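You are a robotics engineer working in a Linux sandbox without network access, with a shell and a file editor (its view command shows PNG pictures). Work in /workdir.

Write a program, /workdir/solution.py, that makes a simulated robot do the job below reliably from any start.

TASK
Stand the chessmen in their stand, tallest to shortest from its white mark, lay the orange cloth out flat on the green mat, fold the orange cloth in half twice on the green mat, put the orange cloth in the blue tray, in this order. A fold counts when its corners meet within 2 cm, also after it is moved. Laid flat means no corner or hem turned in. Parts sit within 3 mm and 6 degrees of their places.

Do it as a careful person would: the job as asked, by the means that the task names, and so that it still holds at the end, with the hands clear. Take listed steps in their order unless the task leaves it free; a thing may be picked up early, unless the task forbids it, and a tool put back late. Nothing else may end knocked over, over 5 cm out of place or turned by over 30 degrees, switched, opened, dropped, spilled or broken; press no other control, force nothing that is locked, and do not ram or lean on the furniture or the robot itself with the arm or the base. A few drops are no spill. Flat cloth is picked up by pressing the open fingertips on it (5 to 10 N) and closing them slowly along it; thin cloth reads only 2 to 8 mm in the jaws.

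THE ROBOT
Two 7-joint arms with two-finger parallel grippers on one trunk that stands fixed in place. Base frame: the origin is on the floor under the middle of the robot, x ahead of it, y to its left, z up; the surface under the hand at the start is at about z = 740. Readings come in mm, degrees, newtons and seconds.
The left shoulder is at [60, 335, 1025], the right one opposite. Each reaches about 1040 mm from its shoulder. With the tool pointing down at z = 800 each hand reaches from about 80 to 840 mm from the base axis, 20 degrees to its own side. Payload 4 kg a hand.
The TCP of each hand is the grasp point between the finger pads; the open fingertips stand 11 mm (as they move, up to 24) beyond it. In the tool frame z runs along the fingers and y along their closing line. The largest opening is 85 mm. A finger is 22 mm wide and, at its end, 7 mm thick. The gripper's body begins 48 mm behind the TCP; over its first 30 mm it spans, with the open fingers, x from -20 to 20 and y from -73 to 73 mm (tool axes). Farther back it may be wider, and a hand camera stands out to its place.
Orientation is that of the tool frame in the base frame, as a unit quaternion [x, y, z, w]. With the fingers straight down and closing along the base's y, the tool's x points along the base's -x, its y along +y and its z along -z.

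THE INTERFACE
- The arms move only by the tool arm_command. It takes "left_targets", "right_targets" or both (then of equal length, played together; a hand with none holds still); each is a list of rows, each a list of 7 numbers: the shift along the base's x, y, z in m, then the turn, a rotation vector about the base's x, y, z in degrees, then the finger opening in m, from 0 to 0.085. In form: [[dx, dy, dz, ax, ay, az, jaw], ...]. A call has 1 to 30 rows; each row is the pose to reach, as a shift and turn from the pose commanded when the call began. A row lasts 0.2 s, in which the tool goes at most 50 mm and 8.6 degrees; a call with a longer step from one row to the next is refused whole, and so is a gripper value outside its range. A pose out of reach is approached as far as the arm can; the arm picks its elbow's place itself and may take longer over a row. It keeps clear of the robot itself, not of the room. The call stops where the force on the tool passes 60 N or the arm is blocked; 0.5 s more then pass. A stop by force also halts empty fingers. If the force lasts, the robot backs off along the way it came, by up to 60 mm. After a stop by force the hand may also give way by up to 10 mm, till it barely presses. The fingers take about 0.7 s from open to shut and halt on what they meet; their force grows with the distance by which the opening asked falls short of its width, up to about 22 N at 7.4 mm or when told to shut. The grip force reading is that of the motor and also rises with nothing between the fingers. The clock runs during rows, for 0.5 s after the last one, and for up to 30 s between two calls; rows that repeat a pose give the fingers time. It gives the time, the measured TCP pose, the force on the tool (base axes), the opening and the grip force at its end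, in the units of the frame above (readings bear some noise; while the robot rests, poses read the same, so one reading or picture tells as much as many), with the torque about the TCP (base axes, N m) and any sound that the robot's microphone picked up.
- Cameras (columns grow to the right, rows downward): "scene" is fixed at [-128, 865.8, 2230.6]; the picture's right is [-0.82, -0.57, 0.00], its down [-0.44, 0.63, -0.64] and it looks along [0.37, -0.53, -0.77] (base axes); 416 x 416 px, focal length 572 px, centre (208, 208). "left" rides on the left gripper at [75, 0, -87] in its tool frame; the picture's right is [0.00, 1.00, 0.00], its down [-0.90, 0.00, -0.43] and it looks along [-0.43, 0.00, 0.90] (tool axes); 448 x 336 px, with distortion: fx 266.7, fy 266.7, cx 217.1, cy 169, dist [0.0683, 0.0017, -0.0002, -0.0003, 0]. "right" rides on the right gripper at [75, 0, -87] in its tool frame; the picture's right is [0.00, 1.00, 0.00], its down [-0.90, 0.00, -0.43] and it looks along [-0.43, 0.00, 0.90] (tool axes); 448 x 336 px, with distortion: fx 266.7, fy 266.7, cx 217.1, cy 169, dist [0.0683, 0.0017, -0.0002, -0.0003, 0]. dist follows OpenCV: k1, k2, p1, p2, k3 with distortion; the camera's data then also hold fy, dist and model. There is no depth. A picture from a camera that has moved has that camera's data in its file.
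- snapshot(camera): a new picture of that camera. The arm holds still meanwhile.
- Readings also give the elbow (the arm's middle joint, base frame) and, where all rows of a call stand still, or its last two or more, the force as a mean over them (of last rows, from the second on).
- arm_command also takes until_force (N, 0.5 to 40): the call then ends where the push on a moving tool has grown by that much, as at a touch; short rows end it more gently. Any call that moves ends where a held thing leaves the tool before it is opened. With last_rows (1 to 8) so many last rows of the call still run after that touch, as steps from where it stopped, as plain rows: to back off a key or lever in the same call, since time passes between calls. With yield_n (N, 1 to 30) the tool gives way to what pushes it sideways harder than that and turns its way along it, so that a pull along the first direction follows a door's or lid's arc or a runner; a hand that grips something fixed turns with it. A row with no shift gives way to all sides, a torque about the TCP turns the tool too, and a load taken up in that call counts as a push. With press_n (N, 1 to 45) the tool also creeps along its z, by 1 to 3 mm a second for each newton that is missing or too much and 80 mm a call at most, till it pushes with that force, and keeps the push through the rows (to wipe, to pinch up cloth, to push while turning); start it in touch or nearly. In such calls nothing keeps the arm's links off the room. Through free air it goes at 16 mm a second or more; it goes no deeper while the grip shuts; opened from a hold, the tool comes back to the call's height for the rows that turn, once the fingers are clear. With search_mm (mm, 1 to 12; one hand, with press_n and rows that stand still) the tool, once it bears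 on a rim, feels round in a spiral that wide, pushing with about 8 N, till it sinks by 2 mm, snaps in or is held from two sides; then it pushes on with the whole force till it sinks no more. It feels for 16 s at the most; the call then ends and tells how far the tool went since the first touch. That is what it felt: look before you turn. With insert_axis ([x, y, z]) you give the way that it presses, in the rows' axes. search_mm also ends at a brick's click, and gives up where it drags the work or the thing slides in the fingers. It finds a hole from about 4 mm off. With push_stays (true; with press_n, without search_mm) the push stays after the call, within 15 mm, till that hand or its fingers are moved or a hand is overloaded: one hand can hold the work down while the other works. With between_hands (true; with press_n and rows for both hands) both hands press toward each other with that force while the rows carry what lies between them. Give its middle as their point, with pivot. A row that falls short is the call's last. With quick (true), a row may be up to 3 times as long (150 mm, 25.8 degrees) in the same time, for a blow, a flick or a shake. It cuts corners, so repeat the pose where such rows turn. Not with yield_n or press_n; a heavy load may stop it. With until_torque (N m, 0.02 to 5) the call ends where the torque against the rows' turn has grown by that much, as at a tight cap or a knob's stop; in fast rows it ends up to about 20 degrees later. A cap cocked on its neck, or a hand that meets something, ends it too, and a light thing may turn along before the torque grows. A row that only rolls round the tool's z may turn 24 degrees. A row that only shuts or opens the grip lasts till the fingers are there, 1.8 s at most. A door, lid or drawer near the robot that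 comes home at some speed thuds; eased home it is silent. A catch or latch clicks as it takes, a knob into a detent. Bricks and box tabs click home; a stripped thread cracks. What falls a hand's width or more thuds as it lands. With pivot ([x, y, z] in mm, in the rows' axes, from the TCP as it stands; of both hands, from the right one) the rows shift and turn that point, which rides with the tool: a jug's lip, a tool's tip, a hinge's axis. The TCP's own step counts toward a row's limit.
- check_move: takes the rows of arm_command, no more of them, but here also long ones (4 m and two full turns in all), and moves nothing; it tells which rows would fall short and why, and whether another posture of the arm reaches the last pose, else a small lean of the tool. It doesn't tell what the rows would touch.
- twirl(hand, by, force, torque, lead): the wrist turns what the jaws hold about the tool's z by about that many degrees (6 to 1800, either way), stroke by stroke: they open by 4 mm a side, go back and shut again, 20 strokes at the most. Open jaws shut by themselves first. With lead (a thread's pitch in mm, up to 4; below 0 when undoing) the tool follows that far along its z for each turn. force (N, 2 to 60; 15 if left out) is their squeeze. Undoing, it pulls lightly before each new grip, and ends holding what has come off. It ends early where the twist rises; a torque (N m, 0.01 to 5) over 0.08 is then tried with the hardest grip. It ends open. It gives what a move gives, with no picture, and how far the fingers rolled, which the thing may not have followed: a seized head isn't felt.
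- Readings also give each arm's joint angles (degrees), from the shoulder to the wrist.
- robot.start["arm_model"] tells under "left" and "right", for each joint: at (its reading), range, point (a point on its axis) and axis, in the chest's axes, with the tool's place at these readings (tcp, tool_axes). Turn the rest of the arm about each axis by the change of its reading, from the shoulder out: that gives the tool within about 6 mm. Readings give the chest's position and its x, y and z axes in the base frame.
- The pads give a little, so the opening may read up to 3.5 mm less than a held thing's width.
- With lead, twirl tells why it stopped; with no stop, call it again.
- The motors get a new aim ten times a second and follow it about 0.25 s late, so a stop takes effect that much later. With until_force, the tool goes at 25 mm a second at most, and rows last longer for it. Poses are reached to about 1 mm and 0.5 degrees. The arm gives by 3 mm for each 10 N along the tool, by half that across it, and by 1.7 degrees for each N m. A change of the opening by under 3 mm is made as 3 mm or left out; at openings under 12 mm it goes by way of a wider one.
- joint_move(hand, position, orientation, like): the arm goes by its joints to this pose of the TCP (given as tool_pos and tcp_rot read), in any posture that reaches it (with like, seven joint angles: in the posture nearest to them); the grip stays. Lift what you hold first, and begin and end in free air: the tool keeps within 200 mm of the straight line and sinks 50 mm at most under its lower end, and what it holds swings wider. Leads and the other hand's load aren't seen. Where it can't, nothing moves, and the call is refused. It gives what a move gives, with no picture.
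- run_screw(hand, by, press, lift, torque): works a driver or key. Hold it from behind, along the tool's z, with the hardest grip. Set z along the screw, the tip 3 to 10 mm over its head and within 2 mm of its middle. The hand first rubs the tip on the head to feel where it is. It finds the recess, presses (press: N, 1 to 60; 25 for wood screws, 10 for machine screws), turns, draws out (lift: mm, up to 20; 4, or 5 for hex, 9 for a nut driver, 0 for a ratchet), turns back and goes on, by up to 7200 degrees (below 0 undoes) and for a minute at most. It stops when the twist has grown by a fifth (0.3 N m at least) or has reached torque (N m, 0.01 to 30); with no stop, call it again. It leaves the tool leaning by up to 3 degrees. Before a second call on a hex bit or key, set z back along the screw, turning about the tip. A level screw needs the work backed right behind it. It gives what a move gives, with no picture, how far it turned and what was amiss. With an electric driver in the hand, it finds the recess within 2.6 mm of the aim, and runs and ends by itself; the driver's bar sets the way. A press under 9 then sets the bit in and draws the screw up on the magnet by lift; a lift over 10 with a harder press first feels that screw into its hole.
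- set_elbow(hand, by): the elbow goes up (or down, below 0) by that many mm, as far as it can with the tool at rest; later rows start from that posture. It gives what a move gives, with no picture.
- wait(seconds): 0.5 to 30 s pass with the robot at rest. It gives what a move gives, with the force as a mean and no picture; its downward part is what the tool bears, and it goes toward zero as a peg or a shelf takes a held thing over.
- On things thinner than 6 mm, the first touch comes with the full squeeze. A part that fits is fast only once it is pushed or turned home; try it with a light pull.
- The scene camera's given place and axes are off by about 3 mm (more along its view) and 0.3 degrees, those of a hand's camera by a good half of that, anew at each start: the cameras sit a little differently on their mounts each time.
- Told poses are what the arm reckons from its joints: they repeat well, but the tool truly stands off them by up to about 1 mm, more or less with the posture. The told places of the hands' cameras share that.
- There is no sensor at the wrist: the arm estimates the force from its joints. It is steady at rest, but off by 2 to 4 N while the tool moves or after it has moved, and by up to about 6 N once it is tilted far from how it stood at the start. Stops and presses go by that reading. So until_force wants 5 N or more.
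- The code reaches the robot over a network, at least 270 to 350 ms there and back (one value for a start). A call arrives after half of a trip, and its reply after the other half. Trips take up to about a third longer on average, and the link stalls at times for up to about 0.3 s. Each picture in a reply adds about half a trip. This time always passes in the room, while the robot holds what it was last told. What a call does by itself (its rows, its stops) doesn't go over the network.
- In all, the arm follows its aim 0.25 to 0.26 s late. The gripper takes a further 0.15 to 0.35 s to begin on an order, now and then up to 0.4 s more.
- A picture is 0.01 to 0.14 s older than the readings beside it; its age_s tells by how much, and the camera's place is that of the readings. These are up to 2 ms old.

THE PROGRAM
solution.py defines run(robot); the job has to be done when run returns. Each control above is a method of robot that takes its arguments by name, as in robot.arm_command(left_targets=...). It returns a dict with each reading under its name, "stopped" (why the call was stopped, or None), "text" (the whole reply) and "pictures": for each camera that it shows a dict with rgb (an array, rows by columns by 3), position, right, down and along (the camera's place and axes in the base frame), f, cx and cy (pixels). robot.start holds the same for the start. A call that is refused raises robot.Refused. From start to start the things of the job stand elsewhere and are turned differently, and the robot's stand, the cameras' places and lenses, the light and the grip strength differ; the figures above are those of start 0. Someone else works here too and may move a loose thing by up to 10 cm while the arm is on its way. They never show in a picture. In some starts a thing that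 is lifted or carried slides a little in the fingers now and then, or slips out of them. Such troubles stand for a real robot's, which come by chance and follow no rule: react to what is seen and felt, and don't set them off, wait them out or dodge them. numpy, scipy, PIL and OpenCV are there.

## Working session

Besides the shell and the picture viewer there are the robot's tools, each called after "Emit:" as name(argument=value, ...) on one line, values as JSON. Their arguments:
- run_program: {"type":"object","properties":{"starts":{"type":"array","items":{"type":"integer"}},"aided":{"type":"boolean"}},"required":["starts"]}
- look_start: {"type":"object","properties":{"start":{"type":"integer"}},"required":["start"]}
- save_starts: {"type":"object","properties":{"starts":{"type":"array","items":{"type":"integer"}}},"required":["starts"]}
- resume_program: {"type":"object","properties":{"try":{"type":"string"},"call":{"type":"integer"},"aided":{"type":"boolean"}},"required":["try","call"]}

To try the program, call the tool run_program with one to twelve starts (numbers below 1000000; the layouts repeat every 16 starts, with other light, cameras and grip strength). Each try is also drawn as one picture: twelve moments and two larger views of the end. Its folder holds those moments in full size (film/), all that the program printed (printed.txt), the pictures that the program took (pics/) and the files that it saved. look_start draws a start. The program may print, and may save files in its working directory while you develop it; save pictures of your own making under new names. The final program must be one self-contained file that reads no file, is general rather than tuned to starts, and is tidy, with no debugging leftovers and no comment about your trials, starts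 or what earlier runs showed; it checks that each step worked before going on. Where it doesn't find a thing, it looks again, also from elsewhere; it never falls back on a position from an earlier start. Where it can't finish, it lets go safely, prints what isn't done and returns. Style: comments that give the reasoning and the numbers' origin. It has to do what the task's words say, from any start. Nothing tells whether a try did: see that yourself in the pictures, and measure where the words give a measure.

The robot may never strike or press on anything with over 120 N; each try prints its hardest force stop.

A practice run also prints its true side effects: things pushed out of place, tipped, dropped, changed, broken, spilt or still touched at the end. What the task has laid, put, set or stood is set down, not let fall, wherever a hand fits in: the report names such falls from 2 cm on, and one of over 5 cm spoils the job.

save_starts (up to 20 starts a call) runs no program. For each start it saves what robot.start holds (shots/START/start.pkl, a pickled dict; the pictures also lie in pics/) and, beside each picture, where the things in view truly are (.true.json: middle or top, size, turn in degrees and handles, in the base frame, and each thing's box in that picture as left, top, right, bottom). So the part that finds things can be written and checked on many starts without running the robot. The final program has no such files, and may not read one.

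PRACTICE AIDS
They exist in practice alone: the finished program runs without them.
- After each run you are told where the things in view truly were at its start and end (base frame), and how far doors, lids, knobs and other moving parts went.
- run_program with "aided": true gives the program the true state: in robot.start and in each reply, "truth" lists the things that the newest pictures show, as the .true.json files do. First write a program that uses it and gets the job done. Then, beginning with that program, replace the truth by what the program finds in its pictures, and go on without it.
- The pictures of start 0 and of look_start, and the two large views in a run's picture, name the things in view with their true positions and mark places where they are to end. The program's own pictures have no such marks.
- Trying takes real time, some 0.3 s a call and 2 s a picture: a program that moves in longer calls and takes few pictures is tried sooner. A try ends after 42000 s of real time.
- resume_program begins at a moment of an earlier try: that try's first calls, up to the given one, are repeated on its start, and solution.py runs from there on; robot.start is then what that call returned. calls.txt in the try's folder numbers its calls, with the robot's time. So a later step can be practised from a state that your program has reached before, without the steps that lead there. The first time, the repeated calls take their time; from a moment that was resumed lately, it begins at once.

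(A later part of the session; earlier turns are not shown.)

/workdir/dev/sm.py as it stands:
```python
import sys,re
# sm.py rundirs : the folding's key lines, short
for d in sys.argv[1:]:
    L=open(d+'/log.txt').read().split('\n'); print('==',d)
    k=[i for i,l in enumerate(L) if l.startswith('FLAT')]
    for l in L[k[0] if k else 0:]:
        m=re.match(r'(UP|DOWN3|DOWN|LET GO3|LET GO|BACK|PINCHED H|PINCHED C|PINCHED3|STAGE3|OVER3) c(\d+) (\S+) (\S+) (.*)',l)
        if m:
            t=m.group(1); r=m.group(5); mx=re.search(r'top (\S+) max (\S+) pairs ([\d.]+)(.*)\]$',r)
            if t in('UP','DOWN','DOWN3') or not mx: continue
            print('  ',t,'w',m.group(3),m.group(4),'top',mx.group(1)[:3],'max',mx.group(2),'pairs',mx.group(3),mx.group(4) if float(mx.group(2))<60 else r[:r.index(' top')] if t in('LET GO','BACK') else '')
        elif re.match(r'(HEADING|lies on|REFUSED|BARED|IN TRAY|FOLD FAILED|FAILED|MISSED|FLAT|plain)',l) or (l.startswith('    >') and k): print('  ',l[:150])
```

Emit:
run_program(starts=[83,93,90], aided=true)

```text
start 83: the program ran to its end; ended at 1737 s after 741 calls; force stops 0; side effects: none; picture: runs/092_start83/film.png
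truly, at the start (base frame, mm): walnut display stand middle [556.0, 436.0, 750.0], turned 88.0 degrees; brass king middle [423.0, 389.0, 780.0], turned -68.0 degrees; brass queen middle [491.0, 298.0, 775.0], turned -144.0 degrees; brass bishop middle [433.0, 323.0, 770.0], turned 145.0 degrees; brass rook middle [494.0, 459.0, 765.0], turned 119.0 degrees; brass pawn middle [385.0, 316.0, 761.0], turned -42.0 degrees; brass pawn middle [375.0, 395.0, 761.0], turned 166.0 degrees; orange cloth middle [663.0, -273.0, 756.0], its own corners [[614.0, -178.0, 756.0], [564.0, -277.0, 741.0], [772.0, -310.0, 741.0], [747.0, -177.0, 741.0]], 38% lying open; green mat top [462.0, 70.0, 744.0], turned 90.0 degrees; blue tray top [413.0, -266.0, 744.0], turned 76.0 degrees; blue tray middle [413.0, -266.0, 752.0], turned -104.0 degrees; chessmen leaflet middle [736.0, 370.0, 873.0], turned -90.0 degrees
truly, at the end (base frame, mm): walnut display stand middle [557.0, 436.0, 750.0], turned 88.0 degrees; brass king middle [553.0, 331.0, 792.0], turned -62.0 degrees; brass queen middle [554.0, 373.0, 787.0], turned -140.0 degrees; brass bishop middle [556.0, 415.0, 782.0], turned 150.0 degrees; brass rook middle [557.0, 457.0, 777.0], turned 126.0 degrees; brass pawn middle [559.0, 499.0, 773.0], turned -30.0 degrees; brass pawn middle [561.0, 540.0, 773.0], turned 177.0 degrees; orange cloth middle [422.0, 65.0, 746.0], its own corners [[354.0, 216.0, 748.0], [351.0, 207.0, 748.0], [357.0, -86.0, 745.0], [354.0, -79.0, 746.0]], 51% lying open; green mat top [462.0, 70.0, 744.0], turned 90.0 degrees; blue tray top [413.0, -266.0, 744.0], turned 76.0 degrees; blue tray middle [413.0, -266.0, 752.0], turned -104.0 degrees; chessmen leaflet middle [736.0, 370.0, 873.0], turned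 -90.0 degrees
chess 256.4
flat 971.8
the second fold isn't neat 1131.8
flat 1663.9
time

start 93: the program ran to its end; ended at 1728 s after 716 calls; force stops 0; side effects: none; picture: runs/092_start93/film.png
truly, at the start (base frame, mm): walnut display stand middle [526.0, 282.0, 750.0], turned -90.0 degrees; brass king middle [452.0, 253.0, 780.0], turned -95.0 degrees; brass queen middle [369.0, 173.0, 775.0], turned -166.0 degrees; brass bishop middle [319.0, 184.0, 770.0], turned 99.0 degrees; brass rook middle [378.0, 296.0, 765.0], turned 82.0 degrees; brass pawn middle [384.0, 125.0, 761.0], turned -10.0 degrees; brass pawn middle [346.0, 224.0, 761.0], turned -69.0 degrees; orange cloth middle [657.0, -364.0, 759.0], its own corners [[540.0, -345.0, 741.0], [588.0, -419.0, 755.0], [703.0, -331.0, 770.0], [669.0, -264.0, 748.0]], 26% lying open; green mat top [462.0, -80.0, 744.0], turned 90.0 degrees; blue tray top [425.0, -435.0, 744.0], turned 82.0 degrees; chessmen leaflet middle [736.0, 220.0, 873.0], turned -90.0 degrees; blue tray middle [425.0, -435.0, 752.0], turned -98.0 degrees
truly, at the end (base frame, mm): walnut display stand middle [526.0, 281.0, 750.0], turned -90.0 degrees; brass king middle [525.0, 386.0, 792.0], turned -86.0 degrees; brass queen middle [526.0, 344.0, 787.0], turned -157.0 degrees; brass bishop middle [525.0, 303.0, 782.0], turned 104.0 degrees; brass rook middle [526.0, 261.0, 777.0], turned 90.0 degrees; brass pawn middle [526.0, 176.0, 773.0], turned -1.0 degrees; brass pawn middle [526.0, 218.0, 773.0], turned -61.0 degrees; orange cloth middle [460.0, -83.0, 745.0], its own corners [[316.0, 68.0, 751.0], [597.0, 57.0, 759.0], [606.0, -233.0, 746.0], [332.0, -205.0, 769.0]], 98% lying open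; green mat top [462.0, -80.0, 744.0], turned 90.0 degrees; blue tray top [429.0, -440.0, 744.0], turned 70.0 degrees; blue tray middle [429.0, -440.0, 752.0], turned -110.0 degrees; red tape gun middle [359.0, 697.0, 769.0], turned 5.0 degrees
chess 240.2
flat 628.9
the cloth doesn't lie folded in the tray 830.9
time

start 90: the program ran to its end; ended at 1616 s after 714 calls; force stops 0; side effects: none; picture: runs/092_start90/film.png
truly, at the start (base frame, mm): walnut display stand middle [637.0, 288.0, 750.0], turned -81.0 degrees; brass king middle [475.0, 138.0, 780.0], turned -68.0 degrees; brass queen middle [476.0, 380.0, 775.0], turned 122.0 degrees; brass bishop middle [550.0, 230.0, 770.0], turned -24.0 degrees; brass rook middle [550.0, 143.0, 765.0], turned 138.0 degrees; brass pawn middle [481.0, 196.0, 761.0], turned 138.0 degrees; brass pawn middle [460.0, 331.0, 761.0], turned -11.0 degrees; orange cloth middle [835.0, -335.0, 758.0], its own corners [[755.0, -290.0, 749.0], [752.0, -386.0, 751.0], [936.0, -330.0, 741.0], [875.0, -206.0, 741.0]], 35% lying open; green mat top [612.0, -80.0, 744.0], turned 90.0 degrees; blue tray top [556.0, -390.0, 744.0], turned 85.0 degrees; blue tray middle [556.0, -390.0, 752.0], turned -95.0 degrees
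truly, at the end (base frame, mm): walnut display stand middle [637.0, 288.0, 750.0], turned -81.0 degrees; brass king middle [621.0, 391.0, 792.0], turned -51.0 degrees; brass queen middle [627.0, 350.0, 787.0], turned 142.0 degrees; brass bishop middle [634.0, 309.0, 782.0], turned -4.0 degrees; brass rook middle [640.0, 267.0, 777.0], turned 157.0 degrees; brass pawn middle [652.0, 184.0, 773.0], turned 157.0 degrees; brass pawn middle [646.0, 226.0, 773.0], turned 3.0 degrees; orange cloth middle [541.0, -386.0, 748.0], its own corners [[612.0, -318.0, 745.0], [585.0, -316.0, 755.0], [593.0, -299.0, 745.0], [585.0, -321.0, 747.0]], 28% lying open; blue tray top [556.0, -390.0, 744.0], turned 85.0 degrees; blue tray middle [556.0, -390.0, 752.0], turned -95.0 degrees
chess 230.3
flat 472.0
the second fold isn't neat 646.8
flat 923.4
the second fold isn't neat 1170.4
flat 1390.3
DONE 1610.8
```

```bash
cd /workdir; python3 dev/sm.py runs/092_* | cut -c1-170; tail -n 5 runs/092_*/printed.txt
```

```text
== runs/092_start83
   FLAT
   LET GO w 22.40 21.60 top 752 max 301.06 pairs 6.32 [[[351 214 747] [351 209 745] [357 -87 745] [355 -81 746]]
   plain [149. 299.1] 0.97 0
   BACK w 22.40 50.50 top 764 max 296.04 pairs 19.24 [[[354 200 751] [351 209 745] [356 -87 745] [359 -68 747]]
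   BARED [-5.81 -5.35] [19.52 16.66]
   PINCHED H w 1.90 50.50 top 781 max 253.02 pairs 18.68 
   PINCHED C w 1.90 3.50 top 789 max 256.00 pairs 18.25 
   LET GO w 21.90 21.60 top 764 max 17.00 pairs 8.94  [[8 15 10] [5 11 2] [-4 8 3] [0 0 0]]
   plain [156. 153.] 0.95 0
   FOLD FAILED the second fold isn't neat
   MISSED [left]
   FLAT
   LET GO w 22.40 22.40 top 754 max 302.01 pairs 9.49 [[[354 216 748] [351 207 748] [357 -86 745] [354 -79 746]]
== runs/092_start90
   FLAT
   LET GO w 22.40 21.60 top 751 max 296.01 pairs 10.00 [[[501 -230 745] [503 66 745] [503 56 747] [502 -230 747]]
   plain [147.7 294.6] 0.98 0
   BACK w 22.40 50.10 top 764 max 292.00 pairs 17.12 [[[502 -227 745] [503 65 745] [505 48 747] [508 -218 747]]
   BARED [0.19 -2.17] [10.99 21.38]
   PINCHED H w 0.00 50.40 top 764 max 259.12 pairs 12.65 
   BARED [0.19 -1.18] [11.00 22.00]
   PINCHED H w 1.60 50.40 top 778 max 220.51 pairs 9.85 
   PINCHED C w 1.60 2.00 top 791 max 230.96 pairs 7.28 
   LET GO w 22.40 22.00 top 774 max 58.31 pairs 12.73  [[22 34 2] [0 0 0] [1 -7 0] [31 43 1]]
   plain [173.3 164.4] 0.84 12
   FOLD FAILED the second fold isn't neat
   FLAT
   LET GO w 22.40 22.40 top 754 max 297.00 pairs 4.47 [[[501 -234 745] [503 59 745] [502 63 749] [499 -230 746]]
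   plain [148.9 295.9] 0.98 0
   BACK w 22.40 49.70 top 763 max 291.01 pairs 14.56 [[[501 -233 745] [503 58 745] [503 52 747] [505 -219 747]]
   BARED [1.08 -0.08] [15.00 0.00]
   BACK w 44.50 49.70 top 766 max 291.01 pairs 21.59 [[[501 -233 745] [503 58 745] [504 46 747] [506 -212 747]]
   BARED [0.09 -1.08] [19.00 0.00]
   BACK w 44.50 50.10 top 768 max 291.01 pairs 26.93 [[[501 -233 745] [503 58 745] [505 41 748] [508 -207 747]]
   BARED [0.15 -0.01] [29.74 0.00]
   BACK w 44.50 50.10 top 768 max 291.01 pairs 31.78 [[[501 -233 745] [503 58 745] [505 38 747] [508 -202 747]]
   BARED [1.09 -1.08] [32.01 27.98]
   PINCHED H w 2.00 50.10 top 784 max 251.01 pairs 27.86 
   PINCHED C w 2.00 1.60 top 807 max 250.00 pairs 27.20 
   LET GO w 22.00 21.60 top 791 max 35.23 pairs 20.22  [[0 0 0] [-3 1 1] [29 1 7] [26 -19 0]]
   plain [150.4 165.1] 0.91 52
   FOLD FAILED the second fold isn't neat
   FLAT
   LET GO w 22.40 22.40 top 752 max 298.00 pairs 7.00 [[[502 64 745] [502 57 748] [501 -234 747] [502 -231 745]]
   plain [149. 296.] 0.99 0
   BACK w 22.40 50.10 top 764 max 291.00 pairs 17.03 [[[503 62 745] [504 45 749] [505 -221 748] [502 -229 745]]
   BARED [1.00 5.00] [15.00 13.00]
   PINCHED H w 0.00 50.10 top 777 max 256.03 pairs 15.30 
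   BARED [-3.00 -5.00] [9.00 17.00]
   PINCHED H w 2.90 50.10 top 784 max 232.11 pairs 14.87 
   PINCHED C w 2.90 2.30 top 795 max 241.00 pairs 16.12 
   LET GO w 22.40 22.40 top 765 max 41.23 pairs 26.08  [[0 0 0] [7 -1 8] [-6 -24 0] [16 -38 1]]
   plain [155.6 155.6] 0.94 0
   PINCHED3 w 22.40 3.60 top 783 max 34.44 pairs 24.19  [[0 0 0] [7 -2 10] [-6 -19 0] [15 -31 1]]
   STAGE3 w 22.40 3.60 top 804 max 31.30 pairs 23.71  [[0 0 0] [7 -1 11] [-7 -17 0] [14 -28 1]]
   OVER3 w 22.40 3.20 top 806 max 31.14 pairs 19.92  [[0 0 0] [-31 3 6] [-19 6 0] [-27 -12 2]]
   HEADING -140.20 -131.19
   LET GO3 w 22.40 22.40 top 775 max 27.17 pairs 26.87  [[0 0 0] [-27 2 10] [-19 19 0] [-27 -3 2]]
   IN TRAY [-95. -83.3] [67. 91.7] 10.71
   lies on 0.97
   plain [152.6 162.1] 0.90 9
== runs/092_start93
   FLAT
   LET GO w 22.00 22.40 top 753 max 296.00 pairs 3.61 [[[352 61 746] [354 -233 747] [351 -235 745] [349 59 745]]
   plain [147.2 292.4] 0.99 0
   BACK w 22.00 50.40 top 764 max 294.01 pairs 17.09 [[[355 47 750] [357 -219 747] [351 -235 745] [349 59 746]]
   BARED [-0.20 -0.57] [13.59 21.78]
   PINCHED H w 2.40 50.40 top 781 max 250.02 pairs 15.26 
   PINCHED C w 2.40 2.80 top 793 max 252.00 pairs 13.89 
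   LET GO w 22.40 21.60 top 763 max 11.40 pairs 8.94  [[6 9 5] [0 0 0] [-4 8 1] [3 11 2]]
   plain [152.6 152. ] 0.95 0
   PINCHED3 w 22.40 4.00 top 786 max 11.40 pairs 8.49  [[6 6 5] [0 0 0] [-3 8 1] [3 11 2]]
   STAGE3 w 22.40 4.00 top 806 max 11.05 pairs 8.06  [[5 7 6] [0 0 0] [-4 7 2] [1 11 2]]
   OVER3 w 22.40 4.00 top 810 max 28.02 pairs 11.70  [[0 0 0] [-1 -28 0] [-5 -17 0] [-3 -8 0]]
   HEADING -147.00 -132.68
   LET GO3 w 22.40 22.40 top 778 max 113.88 pairs 84.86 
   IN TRAY [-69.7 -86.1] [57.8 96.7] -6.00
   lies on 0.96
   plain [120.1 183. ] 0.71 156
   FOLD FAILED the cloth doesn't lie folded in the tray
   MISSED [right]
   MISSED [right]
==> runs/092_start83/printed.txt <==
chess 256.4
flat 971.8
the second fold isn't neat 1131.8
flat 1663.9
time

==> runs/092_start90/printed.txt <==
the second fold isn't neat 646.8
flat 923.4
the second fold isn't neat 1170.4
flat 1390.3
DONE 1610.8

==> runs/092_start93/printed.txt <==
chess 240.2
flat 628.9
the cloth doesn't lie folded in the tray 830.9
time
```

```bash
cd /workdir/dev/parts && grep -h -E "^ *def |\"\"\"|^ *# " e9.py e9lib.py e9r.py e9x.py e9y.py | cut -c1-190 | awk '!s[$0]++' | head -70; cd /workdir; for i in $(seq 60 85); do d=$(ls -d runs/0${i}_* | head -1); echo "$i: $(grep -E '^(LET GO|FOLD2|F2)' $d/log.txt 2>/dev/null | grep -oE '^[A-Z0-9 ]+ c|max [0-9.]+ pairs [0-9.]+' | tr '\n' ' ' | cut -c1-170)"; done
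```

```text
def lay_along(w,hands,way,drop,ends,yaws,leans):
    """ends: where the fingertips end. drop: hanging length."""
def fold1(w,flat,off=0.0):
def scoop(w,poses,inward,tilt,jaw0,gain=0.5,force=10.0):
    """outer finger on the mat"""
    def rise(j): return tip_length(j)-tip_length(jaw0)+s*(jaw0-j)/2
def fold2(w,half,gather=39.0,tilt=3.2,jaw0=46.0,unfolds=37.0):
def fold2m(w,f,half,push=18.0,lean=25.0,edge_in=4.0,crease_in=6.0,jaw=50.0):
    def holds(half):
def tilted(pose,inward,jaw,step,inner):
    """inner: xy of the inner pad's edge"""
def sweep(w,poses,inward,inners,steps,jaw0=44.0,force=10.0,stages=((40,36,32,28),(24,20,16,12))):
    def rep(tag):
def fold2s(w,half,gather=38.0,unfolds=37.0):
def zoom(w,hand,centre,tag,half=(40,70)):
def retreat(w,crease,u,v,by=24.0):
def lay2(w,way,ends,poses,tip=45.0):
    def pose(h,back,z,l): return in_reach(h,poses[h].but(lean=poses[h].lean+way*l,jaw=0.0).with_tips(ends[h]-way*back,MAT_TOP+z))
def foldx(w,half,overlap=6.5,jaw=44.0,pull=22.0):
def pack2(w,f,packet,gather=40.0,tip=30.0):
    def st(xy,z,h,l): return w.carrying('right',xy,z,pose.yaw+h-h0,toward(h)*l)
def run(robot):
def foldx(w,half,overlap=6.5,jaw=44.0):
60: LET GO c max 298.02 pairs 2.83 
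61: LET GO c max 297.01 pairs 2.24 LET GO c max 115.49 pairs 95.19 
62: LET GO c max 296.20 pairs 36.00 LET GO c max 184.35 pairs 91.55 
63: LET GO c max 298.03 pairs 3.61 LET GO2 c max 257.00 pairs 104.89 
64: 
65: 
66: LET GO c max 151.17 pairs 54.38 
67: 
68: 
69: 
70: LET GO c max 90.97 pairs 36.69 
71: LET GO2 c max 24.19 pairs 12.00 
72: LET GO2 c max 45.01 pairs 23.19 
73: LET GO c max 123.17 pairs 80.16 
74: LET GO c max 31.83 pairs 21.02 
75: 
76: 
77: LET GO c max 161.64 pairs 112.71 
78: 
79: LET GO c max 46.96 pairs 21.00 
80: LET GO c max 37.12 pairs 17.26 
81: LET GO c max 11.40 pairs 8.94 
82: LET GO c max 14.14 pairs 7.28 LET GO3 c max 38.01 pairs 27.29 
83: LET GO c max 20.52 pairs 10.00 LET GO3 c max 17.46 pairs 13.93 
84: 
85: LET GO c max 296.01 pairs 1.41 LET GO c max 10.00 pairs 6.08 LET GO3 c max 9.06 pairs 4.12 
```

```bash
cd /workdir && ls dev dev/parts && wc -l dev/parts/* && cat dev/mk.sh && cat dev/parts/85_fold.py
```

```text
dev:
c1.py
c2.py
crop.py
e9.sh
fl.sh
fm.py
fo.sh
hm.py
hz.py
k2.py
kin.py
kites.py
last.sh
lg.sh
lib.py
m_left.png
m_right.png
m_scene.png
maps.sh
mk.sh
mont.py
o1.py
o2.py
o3.py
o4.py
o5.py
old_60_b.py
old_85_fold_b.py
old_85_fold_c.py
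old_fold.py
old_sight.py
old_spread_kite.py
old_spread_tri.py
parts
pk.py
seq.py
show.sh
sm.py
sm.sh
t1.py
t10.py
t2.py
t3.py
t4.py
t5.py
t6.py
t7.py
t8.py
t9.py
tile.py
truth.py
undef.py
v.png
v2.png
z.py

dev/parts:
10_motion.py
20_camera.py
25_room.py
30_chess_sight.py
40_station.py
50_chess.py
60_cloth_sight.py
70_cloth_moves.py
80_spread.py
85_fold.py
base0.py
dbg.py
dbg2.py
e1.py
e10.py
e2.py
e3.py
e4.py
e5.py
e6.py
e6a.py
e7.py
e8.py
e9.py
e9lib.py
e9r.py
e9x.py
e9y.py
exp1.py
r2.py
r3.py
run.py
   209 dev/parts/10_motion.py
   172 dev/parts/20_camera.py
    75 dev/parts/25_room.py
   281 dev/parts/30_chess_sight.py
    82 dev/parts/40_station.py
   330 dev/parts/50_chess.py
   214 dev/parts/60_cloth_sight.py
   241 dev/parts/70_cloth_moves.py
   194 dev/parts/80_spread.py
   235 dev/parts/85_fold.py
   166 dev/parts/base0.py
    16 dev/parts/dbg.py
    68 dev/parts/dbg2.py
    21 dev/parts/e1.py
    13 dev/parts/e10.py
    14 dev/parts/e2.py
    28 dev/parts/e3.py
    20 dev/parts/e4.py
     5 dev/parts/e5.py
     4 dev/parts/e6.py
    32 dev/parts/e6a.py
    16 dev/parts/e7.py
    14 dev/parts/e8.py
   196 dev/parts/e9.py
   131 dev/parts/e9lib.py
    65 dev/parts/e9r.py
    51 dev/parts/e9x.py
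    63 dev/parts/e9y.py
     8 dev/parts/exp1.py
     5 dev/parts/r2.py
    13 dev/parts/r3.py
    26 dev/parts/run.py
  3008 total
#!/bin/bash
cd /workdir/dev/parts; cat [0-9][0-9]_*.py dbg2.py ${1:-run.py} > /workdir/solution.py; python3 -c "import ast;ast.parse(open('/workdir/solution.py').read())"


# ---- Steps 3 and 4: the folds, and the way into the tray

class Folding:
    """For each fold, both hands lift the cloth by its middle line, so that the halves hang alike, and lay it down
    with that crease ahead. The first crease ends far from the robot, the second on the right."""
    HALF = CLOTH_SIDE / 2
    # The way down: how far before its end, the fingertips' height, and the wrists' forward lean. 132 mm hang below
    # the fingers. The hems brush the mat first, which turns both halves back; the lean lays the crease flat.
    DESCENT = ((200.0, 138.0, 0.0), (150.0, 120.0, 5.0), (100.0, 90.0, 20.0), (60.0, 52.0, 35.0), (30.0, 26.0, 45.0),
               (0.0, 12.0, 45.0))
    GAP = 16.0                              # between corners in a picture: the task's 20 mm, less what that may miss
    CREASE_IN = 3.0
    OVERLAP = 6.5                           # of a pad on the lower layer's hem: enough to hold it by

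    def __init__(self, work):
        self.work, self.at = work, work.at

    def look_at(self, frame):
        self.at.go_home("left")
        cloth = self.work.scan("right", frame.middle - (105.0, 170.0), frame.middle + (95.0, 170.0))
        if cloth.cut_off:
            raise LookAgain("the cloth isn't where it was laid")
        return Folded(cloth, frame.turn)

    def plan(self, hand, xy, camera_way, jaw, other=None):
        pose, cost = self.work.plan_touch(hand, xy, camera_way, jaw, {0: 0.0}, other)
        LOG("plan", hand, xy, cost)
        if cost > 15.0:
            raise LookAgain("there is no room for the hand")
        return pose

    def withdraw(self, *hands):
        """Opens just enough, and draws the leaning fingers back along themselves."""
        self.at.shift({hand: [(*self.at.pose(hand).axes[:, 2] * -back, 22.0) for back in (0, 0, 0, 10, 25, 40, 70)]
                       for hand in hands})

    def drape(self, poses, ends, way):
        """Lifts the pinched middle line and lays it, going that way, till the fingertips are at those ends."""
        work = self.work
        lifted = {hand: self.at.pose(hand) for hand in HANDS}
        work.carry({hand: [in_reach(hand, pose.with_tips(pose.tips[:2], MAT_TOP + 150.0))]
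                    for hand, pose in lifted.items()}, step=25.0, rest=1)
        TT(work, "UP", "right")  # DEBUG
        ways = {hand: [in_reach(hand, pose.but(lean=pose.lean + way * lean, jaw=0.0)
                                .with_tips(ends[hand] - way * back, MAT_TOP + height))
                       for back, height, lean in self.DESCENT] for hand, pose in poses.items()}
        work.carry({hand: way[:1] for hand, way in ways.items()}, step=20.0, rest=3)
        work.carry({hand: way[1:] for hand, way in ways.items()}, step=20.0, rest=1)
        TT(work, "DOWN", "right")  # DEBUG
        self.withdraw(*HANDS)
        TT(work, "LET GO", "right")  # DEBUG

    def once(self, flat):
        work, mat = self.work, self.at.mat
        edges = dict(zip(HANDS, (flat.tips[:2].mean(axis=0), flat.tips[2:].mean(axis=0))))
        line, span = unit(edges["left"] - edges["right"]), norm(edges["left"] - edges["right"]) - 2 * Outline.HOLD
        poses = {hand: self.plan(hand, edges[hand] - SIDE[hand] * line * Outline.HOLD, SIDE[hand] * line,
                                 work.PINCH_JAW, self.at.home(OTHER[hand])) for hand in HANDS}
        work.hover(poses)
        work.pinch(poses)
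        # On the mat's near half, the second fold is in both hands' reach and clear of the leaflet.
        frame = Frame(mat.out((-45.0, -7.0)), mat.turn)
        turned = {hand: pose.but(yaw=pose.yaw + mat.turn + 90.0 - heading(line), lean=(0.0, 0.0))
                  for hand, pose in poses.items()}
        self.drape(turned, {hand: frame.out((65.0, SIDE[hand] * span / 2)) for hand in HANDS}, toward(mat.turn))
        half = self.look_at(frame)
        self.judge(half, (-1, 1), (-1, -1))  # DEBUG
        if not half.is_plain((self.HALF, CLOTH_SIDE)) or max(half.gap(-1, 1), half.gap(-1, -1)) > self.GAP:
            raise LookAgain("the first fold isn't neat")
        return half

    def judge(self, folded, *which):  # DEBUG
        for x, y in which:  # DEBUG
            corner = folded.corner(x, y)  # DEBUG
            try: top = folded.cloth.top_corner(corner, 40.0)  # DEBUG
            except LookAgain: top = None  # DEBUG
            LOG("JUDGE", corner.tip, top, folded.size, folded.frame.turn, TC(self.at))  # DEBUG

    def draw_back(self, crease, way, by):
        """Draws the top layer toward the crease by about that much, into a pleat. The far finger holds the cloth
        in place meanwhile: the hand follows the closing jaws by half their way."""
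        work = self.work
        pose = self.plan("right", crease - way * 36.0, across(way), 50.0, self.at.home("left"))
        work.hover({"right": pose})
        work.press({"right": pose}, 8.0)
        drawn = np.arange(4.0, by + 1.0, 4.0)
        self.at.shift({"right": [(*way * (part - lag) / 2, 0.0, 50.0 - part) for part in drawn for lag in (4.0, 0.0)]},
                      press_n=8.0)
        self.at.shift({"right": [(0.0, 0.0, 5.0, 50.0 - drawn[-1])] * 2 + [(0.0, 0.0, z, 50.0) for z in (5, 5, 30, 60)]})
        TT(work, "BACK", "right")  # DEBUG
        work.go({"right": [in_reach("right", Pose((*crease + (30.0, -170.0), 930.0), pose.yaw - 90.0, jaw=50.0))]})

    def bared_hem(self, hem):
        """The middle of the lower layer's hem, from close by, and how much of that layer is bare where the pads
        will stand. hem is a frame at that middle, its first axis pointing into the cloth."""
        pose = self.plan("left", hem.out((-20.0, 0.0)), -toward(hem.turn), 44.0)
        self.work.hover({"left": pose})
        self.work.go({"left": [pose.but(by=UP * 30.0)]}, rest=1)
        picture = self.at.look("left")
        close = ClothMap([picture], hem.middle - (50.0, 100.0), hem.middle + (110.0, 100.0))
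        MAP(self.work, close, "hem", [picture])
        depth, aside = np.moveaxis(hem.within(close.grid.xy), -1, 0)
        edges, bare = [], []
        for side in (-1, 1):
            strip = close.cloth & (abs(aside - side * 25.0) < 6.0)
            if not strip.any():
                raise LookAgain("the hem isn't where it was")
            edges.append(np.percentile(depth[strip], 1.0) - 3.0)        # the map trims it by 3 mm
            # The top layer's stripe is the second one; nearer than 5 mm it merges with the first.
            apart = depth[strip & (close.stripe > 0.4)] - edges[-1] - HEM
            bare.append(np.percentile(apart[apart > 5.0], 20.0) if (apart > 5.0).sum() >= 10 else 0.0)
        LOG("BARED", edges, bare)
        return Frame(hem.out((np.mean(edges), 0.0)), hem.turn), min(bare)

    def take_lower_hem(self, hem, crease):
        """A pinch takes the top layer only, and the lower one would fall open. So its hem is bared first; held
        there by the left hand, it bears the top layer like a saddle."""
        work, way, by = self.work, toward(hem.turn), 24.0
        for _ in range(4):
            if by:
                self.at.go_home("left")
                self.draw_back(crease, way, by)
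            hem, bare = self.bared_hem(hem)
            by = 12.0 if bare < self.OVERLAP + 2.0 else 0.0
            if by:
                continue
            pose = self.plan("left", hem.out((self.OVERLAP - 11.0, 0.0)), -way, 44.0)
            work.go({"left": [pose.but(by=UP * 20.0)]}, rest=1)
            work.press({"left": pose}, 7.0)
            self.at.shift({"left": [(0, 0, 0, jaw) for jaw in (36.0, 26.0, 14.0, 0.0, 0.0, 0.0)]}, press_n=7.0)
            self.at.shift({"left": [(0, 0, z, 0.0) for z in (3.0, 3.0, 6.0, 6.0)]})
            TT(work, "PINCHED H", "left")  # DEBUG
            if self.at.width("left") > 1.4:
                return
            work.go({"left": [pose.but(by=UP * 30.0)]}, rest=3)
        raise LookAgain("the lower layer's hem wasn't taken")

    def twice(self, half):
        work, mat, way = self.work, self.at.mat, toward(half.frame.turn)
        hem, crease = ((half.corner(x, 1).tip + half.corner(x, -1).tip) / 2 for x in (-1, 1))
        self.take_lower_hem(Frame(hem, half.frame.turn), crease)
        # The hands stand 140 mm apart: the left one leans away to make room for the right one.
        left = self.at.pose("left")
        left = left.but(lean=-way * 18.0).with_tips(left.tips[:2], MAT_TOP + 5.0)
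        work.carry({"left": [left]})
        right = self.plan("right", crease - way * self.CREASE_IN, way, work.PINCH_JAW)
        work.hover({"right": right})
        work.pinch({"right": right})
        TT(work, "PINCHED C", "right")  # DEBUG
        # Both hands reach best about 60 mm right of the robot's middle; the packet has to end on the mat.
        onward = np.clip(crease[1] + 60.0, *half.frame.within(crease)[1] - half.frame.within(mat.middle)[1] + (20.0, 55.0))
        poses = {"left": left, "right": right}
        self.drape(poses, {hand: pose.tips[:2] - across(way) * onward for hand, pose in poses.items()}, -across(way))
        work.go({hand: [in_reach(hand, self.at.pose(hand).but(lean=pose.lean, by=(0.0, 120.0 * SIDE[hand], 120.0)))]
                 for hand, pose in poses.items()})
        packet = self.look_at(Frame(half.frame.out((0.0, 65.0 - onward)), half.frame.turn))
        self.judge(packet, (-1, 1))  # DEBUG
        if not packet.is_plain(self.HALF) or packet.gap(-1, 1) > self.GAP:
            raise LookAgain("the second fold isn't neat")
        return packet

    def close_up(self, xy, height):  # DEBUG
        for yaw in (0.0, -90.0):  # DEBUG
            pose = in_reach("right", Pose((0, 0, 0), np.clip(yaw, *yaw_range("right", xy))).with_tips(xy + toward(yaw) * 35.0, MAT_TOP + height))  # DEBUG
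            self.work.hover({"right": pose}); self.work.go({"right": [pose]}, rest=1); picture = self.at.look("right")  # DEBUG
            MAP(self.work, ClothMap([picture], xy - 70.0, xy + 70.0), "stack", [picture])  # DEBUG
        self.work.rise("right")  # DEBUG

    def find_tray(self):
        for turn in range(3):
            near = [(*self.work.tray.middle + (-40.0, 0.0), 0.0)] if self.work.tray and not turn else None
            tray = find_flat(self.at.survey("right", turn, near), blue, TRAY_RIM - 5.0, TRAY_SIZE)
            if tray is not None:
                self.work.tray = tray
                return tray
        raise GiveUp("the blue tray isn't in view")

    def scoop(self, corner):
        """Gathers 40 mm of the packet's closed corner with the right hand. The inner finger stands still on the four
        layers (3.5 mm), and the outer one sweeps over the mat: the hand is tilted so that both touch."""
        work, inward = self.work, corner.inward
        upright = self.plan("right", corner.inside(15.0), -across(inward), 50.0)

        def stance(jaw):
            tilt = min(math.asin(3.5 / (jaw + 7.0)), 0.1)
            pose = upright.but(lean=upright.lean - inward * math.degrees(tilt), jaw=jaw)
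            return pose.with_tips(corner.inside(40.0 - jaw / 2), MAT_TOP + 3.5 - jaw * math.sin(tilt))

        way = [stance(50.0)]
        for jaw in np.arange(46.0, 13.0, -4.0):
            way += [way[-1].but(jaw=jaw), stance(jaw)]
        work.hover({"right": way[0]})
        work.press({"right": way[0]}, 10.0)
        self.at.play({"right": way}, press_n=10.0)
        self.at.shift({"right": [(0, 0, 0, 0.0)] * 3}, press_n=10.0)
        self.at.shift({"right": [(*inward * 0.6 * z, z, 0.0) for z in (3.0, 3.0, 8.0, 16.0, 28.0)]})
        TT(work, "PINCHED3", "right")  # DEBUG
        return upright.yaw

    def tow(self, corner, yaw, tray):
        """Draws the packet by that corner like a trailer: to a place before the tray's far left corner, round on
        the spot, and in along the tray's diagonal. Its weight rests 115 mm behind the fingertips."""
        work, start, end = self.work, heading(-corner.inward), max(tray.turn, -12.0) - 135.0
        stage = tray.middle - toward(end) * 260.0
        turns = np.linspace(heading(stage - corner.inside(140.0)), end - 12.0, 9)       # it lags by 12 degrees
        stations = [(stage + toward(turn) * 115.0, 45.0, turn, 15.0) for turn in turns]
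        stations += [(tray.middle + toward(end) * ahead, height, end, lean)
                     for ahead, height, lean in ((-80.0, 50.0, 20.0), (0.0, 50.0, 25.0), (48.0, 34.0, 30.0),
                                                 (78.0, 14.0, 30.0))]
        poses = [work.carrying("right", xy, height, yaw + turn - start, toward(turn) * lean)
                 for xy, height, turn, lean in stations]
        work.carry({"right": poses[:1]}, step=20.0)
        TT(work, "STAGE3", "right")  # DEBUG
        work.carry({"right": poses[1:10]}, step=15.0)
        TT(work, "OVER3", "right")  # DEBUG
        c = TCLOTH(self.at)  # DEBUG
        if c: LOG("HEADING", end, heading(self.at.pose("right").tips[:2] - np.array(c["own_corners"])[:, :2].mean(axis=0)))  # DEBUG
        work.carry({"right": poses[10:]}, step=15.0, rest=1)
        TT(work, "DOWN3", "right")  # DEBUG
        self.withdraw("right")
        TT(work, "LET GO3", "right")  # DEBUG

    def pack(self, packet):
        """All four layers meet at the closed corner: drawn from there, they keep their places on each other."""
        tray, corner = self.find_tray(), packet.corner(1, -1)
        LOG("tray", tray.middle, tray.turn)
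        self.tow(corner, self.scoop(corner), tray)
        packet = self.look_at(tray)
        self.judge(packet, (1, 1))  # DEBUG
        inside = tray.within(packet.cloth.points)  # DEBUG
        LOG("IN TRAY", inside.min(axis=0), inside.max(axis=0), packet.frame.turn - tray.turn)
        if not (packet.lies_on(blue) and packet.is_plain(self.HALF) and packet.gap(1, 1) <= self.GAP):
            raise LookAgain("the cloth doesn't lie folded in the tray")
```

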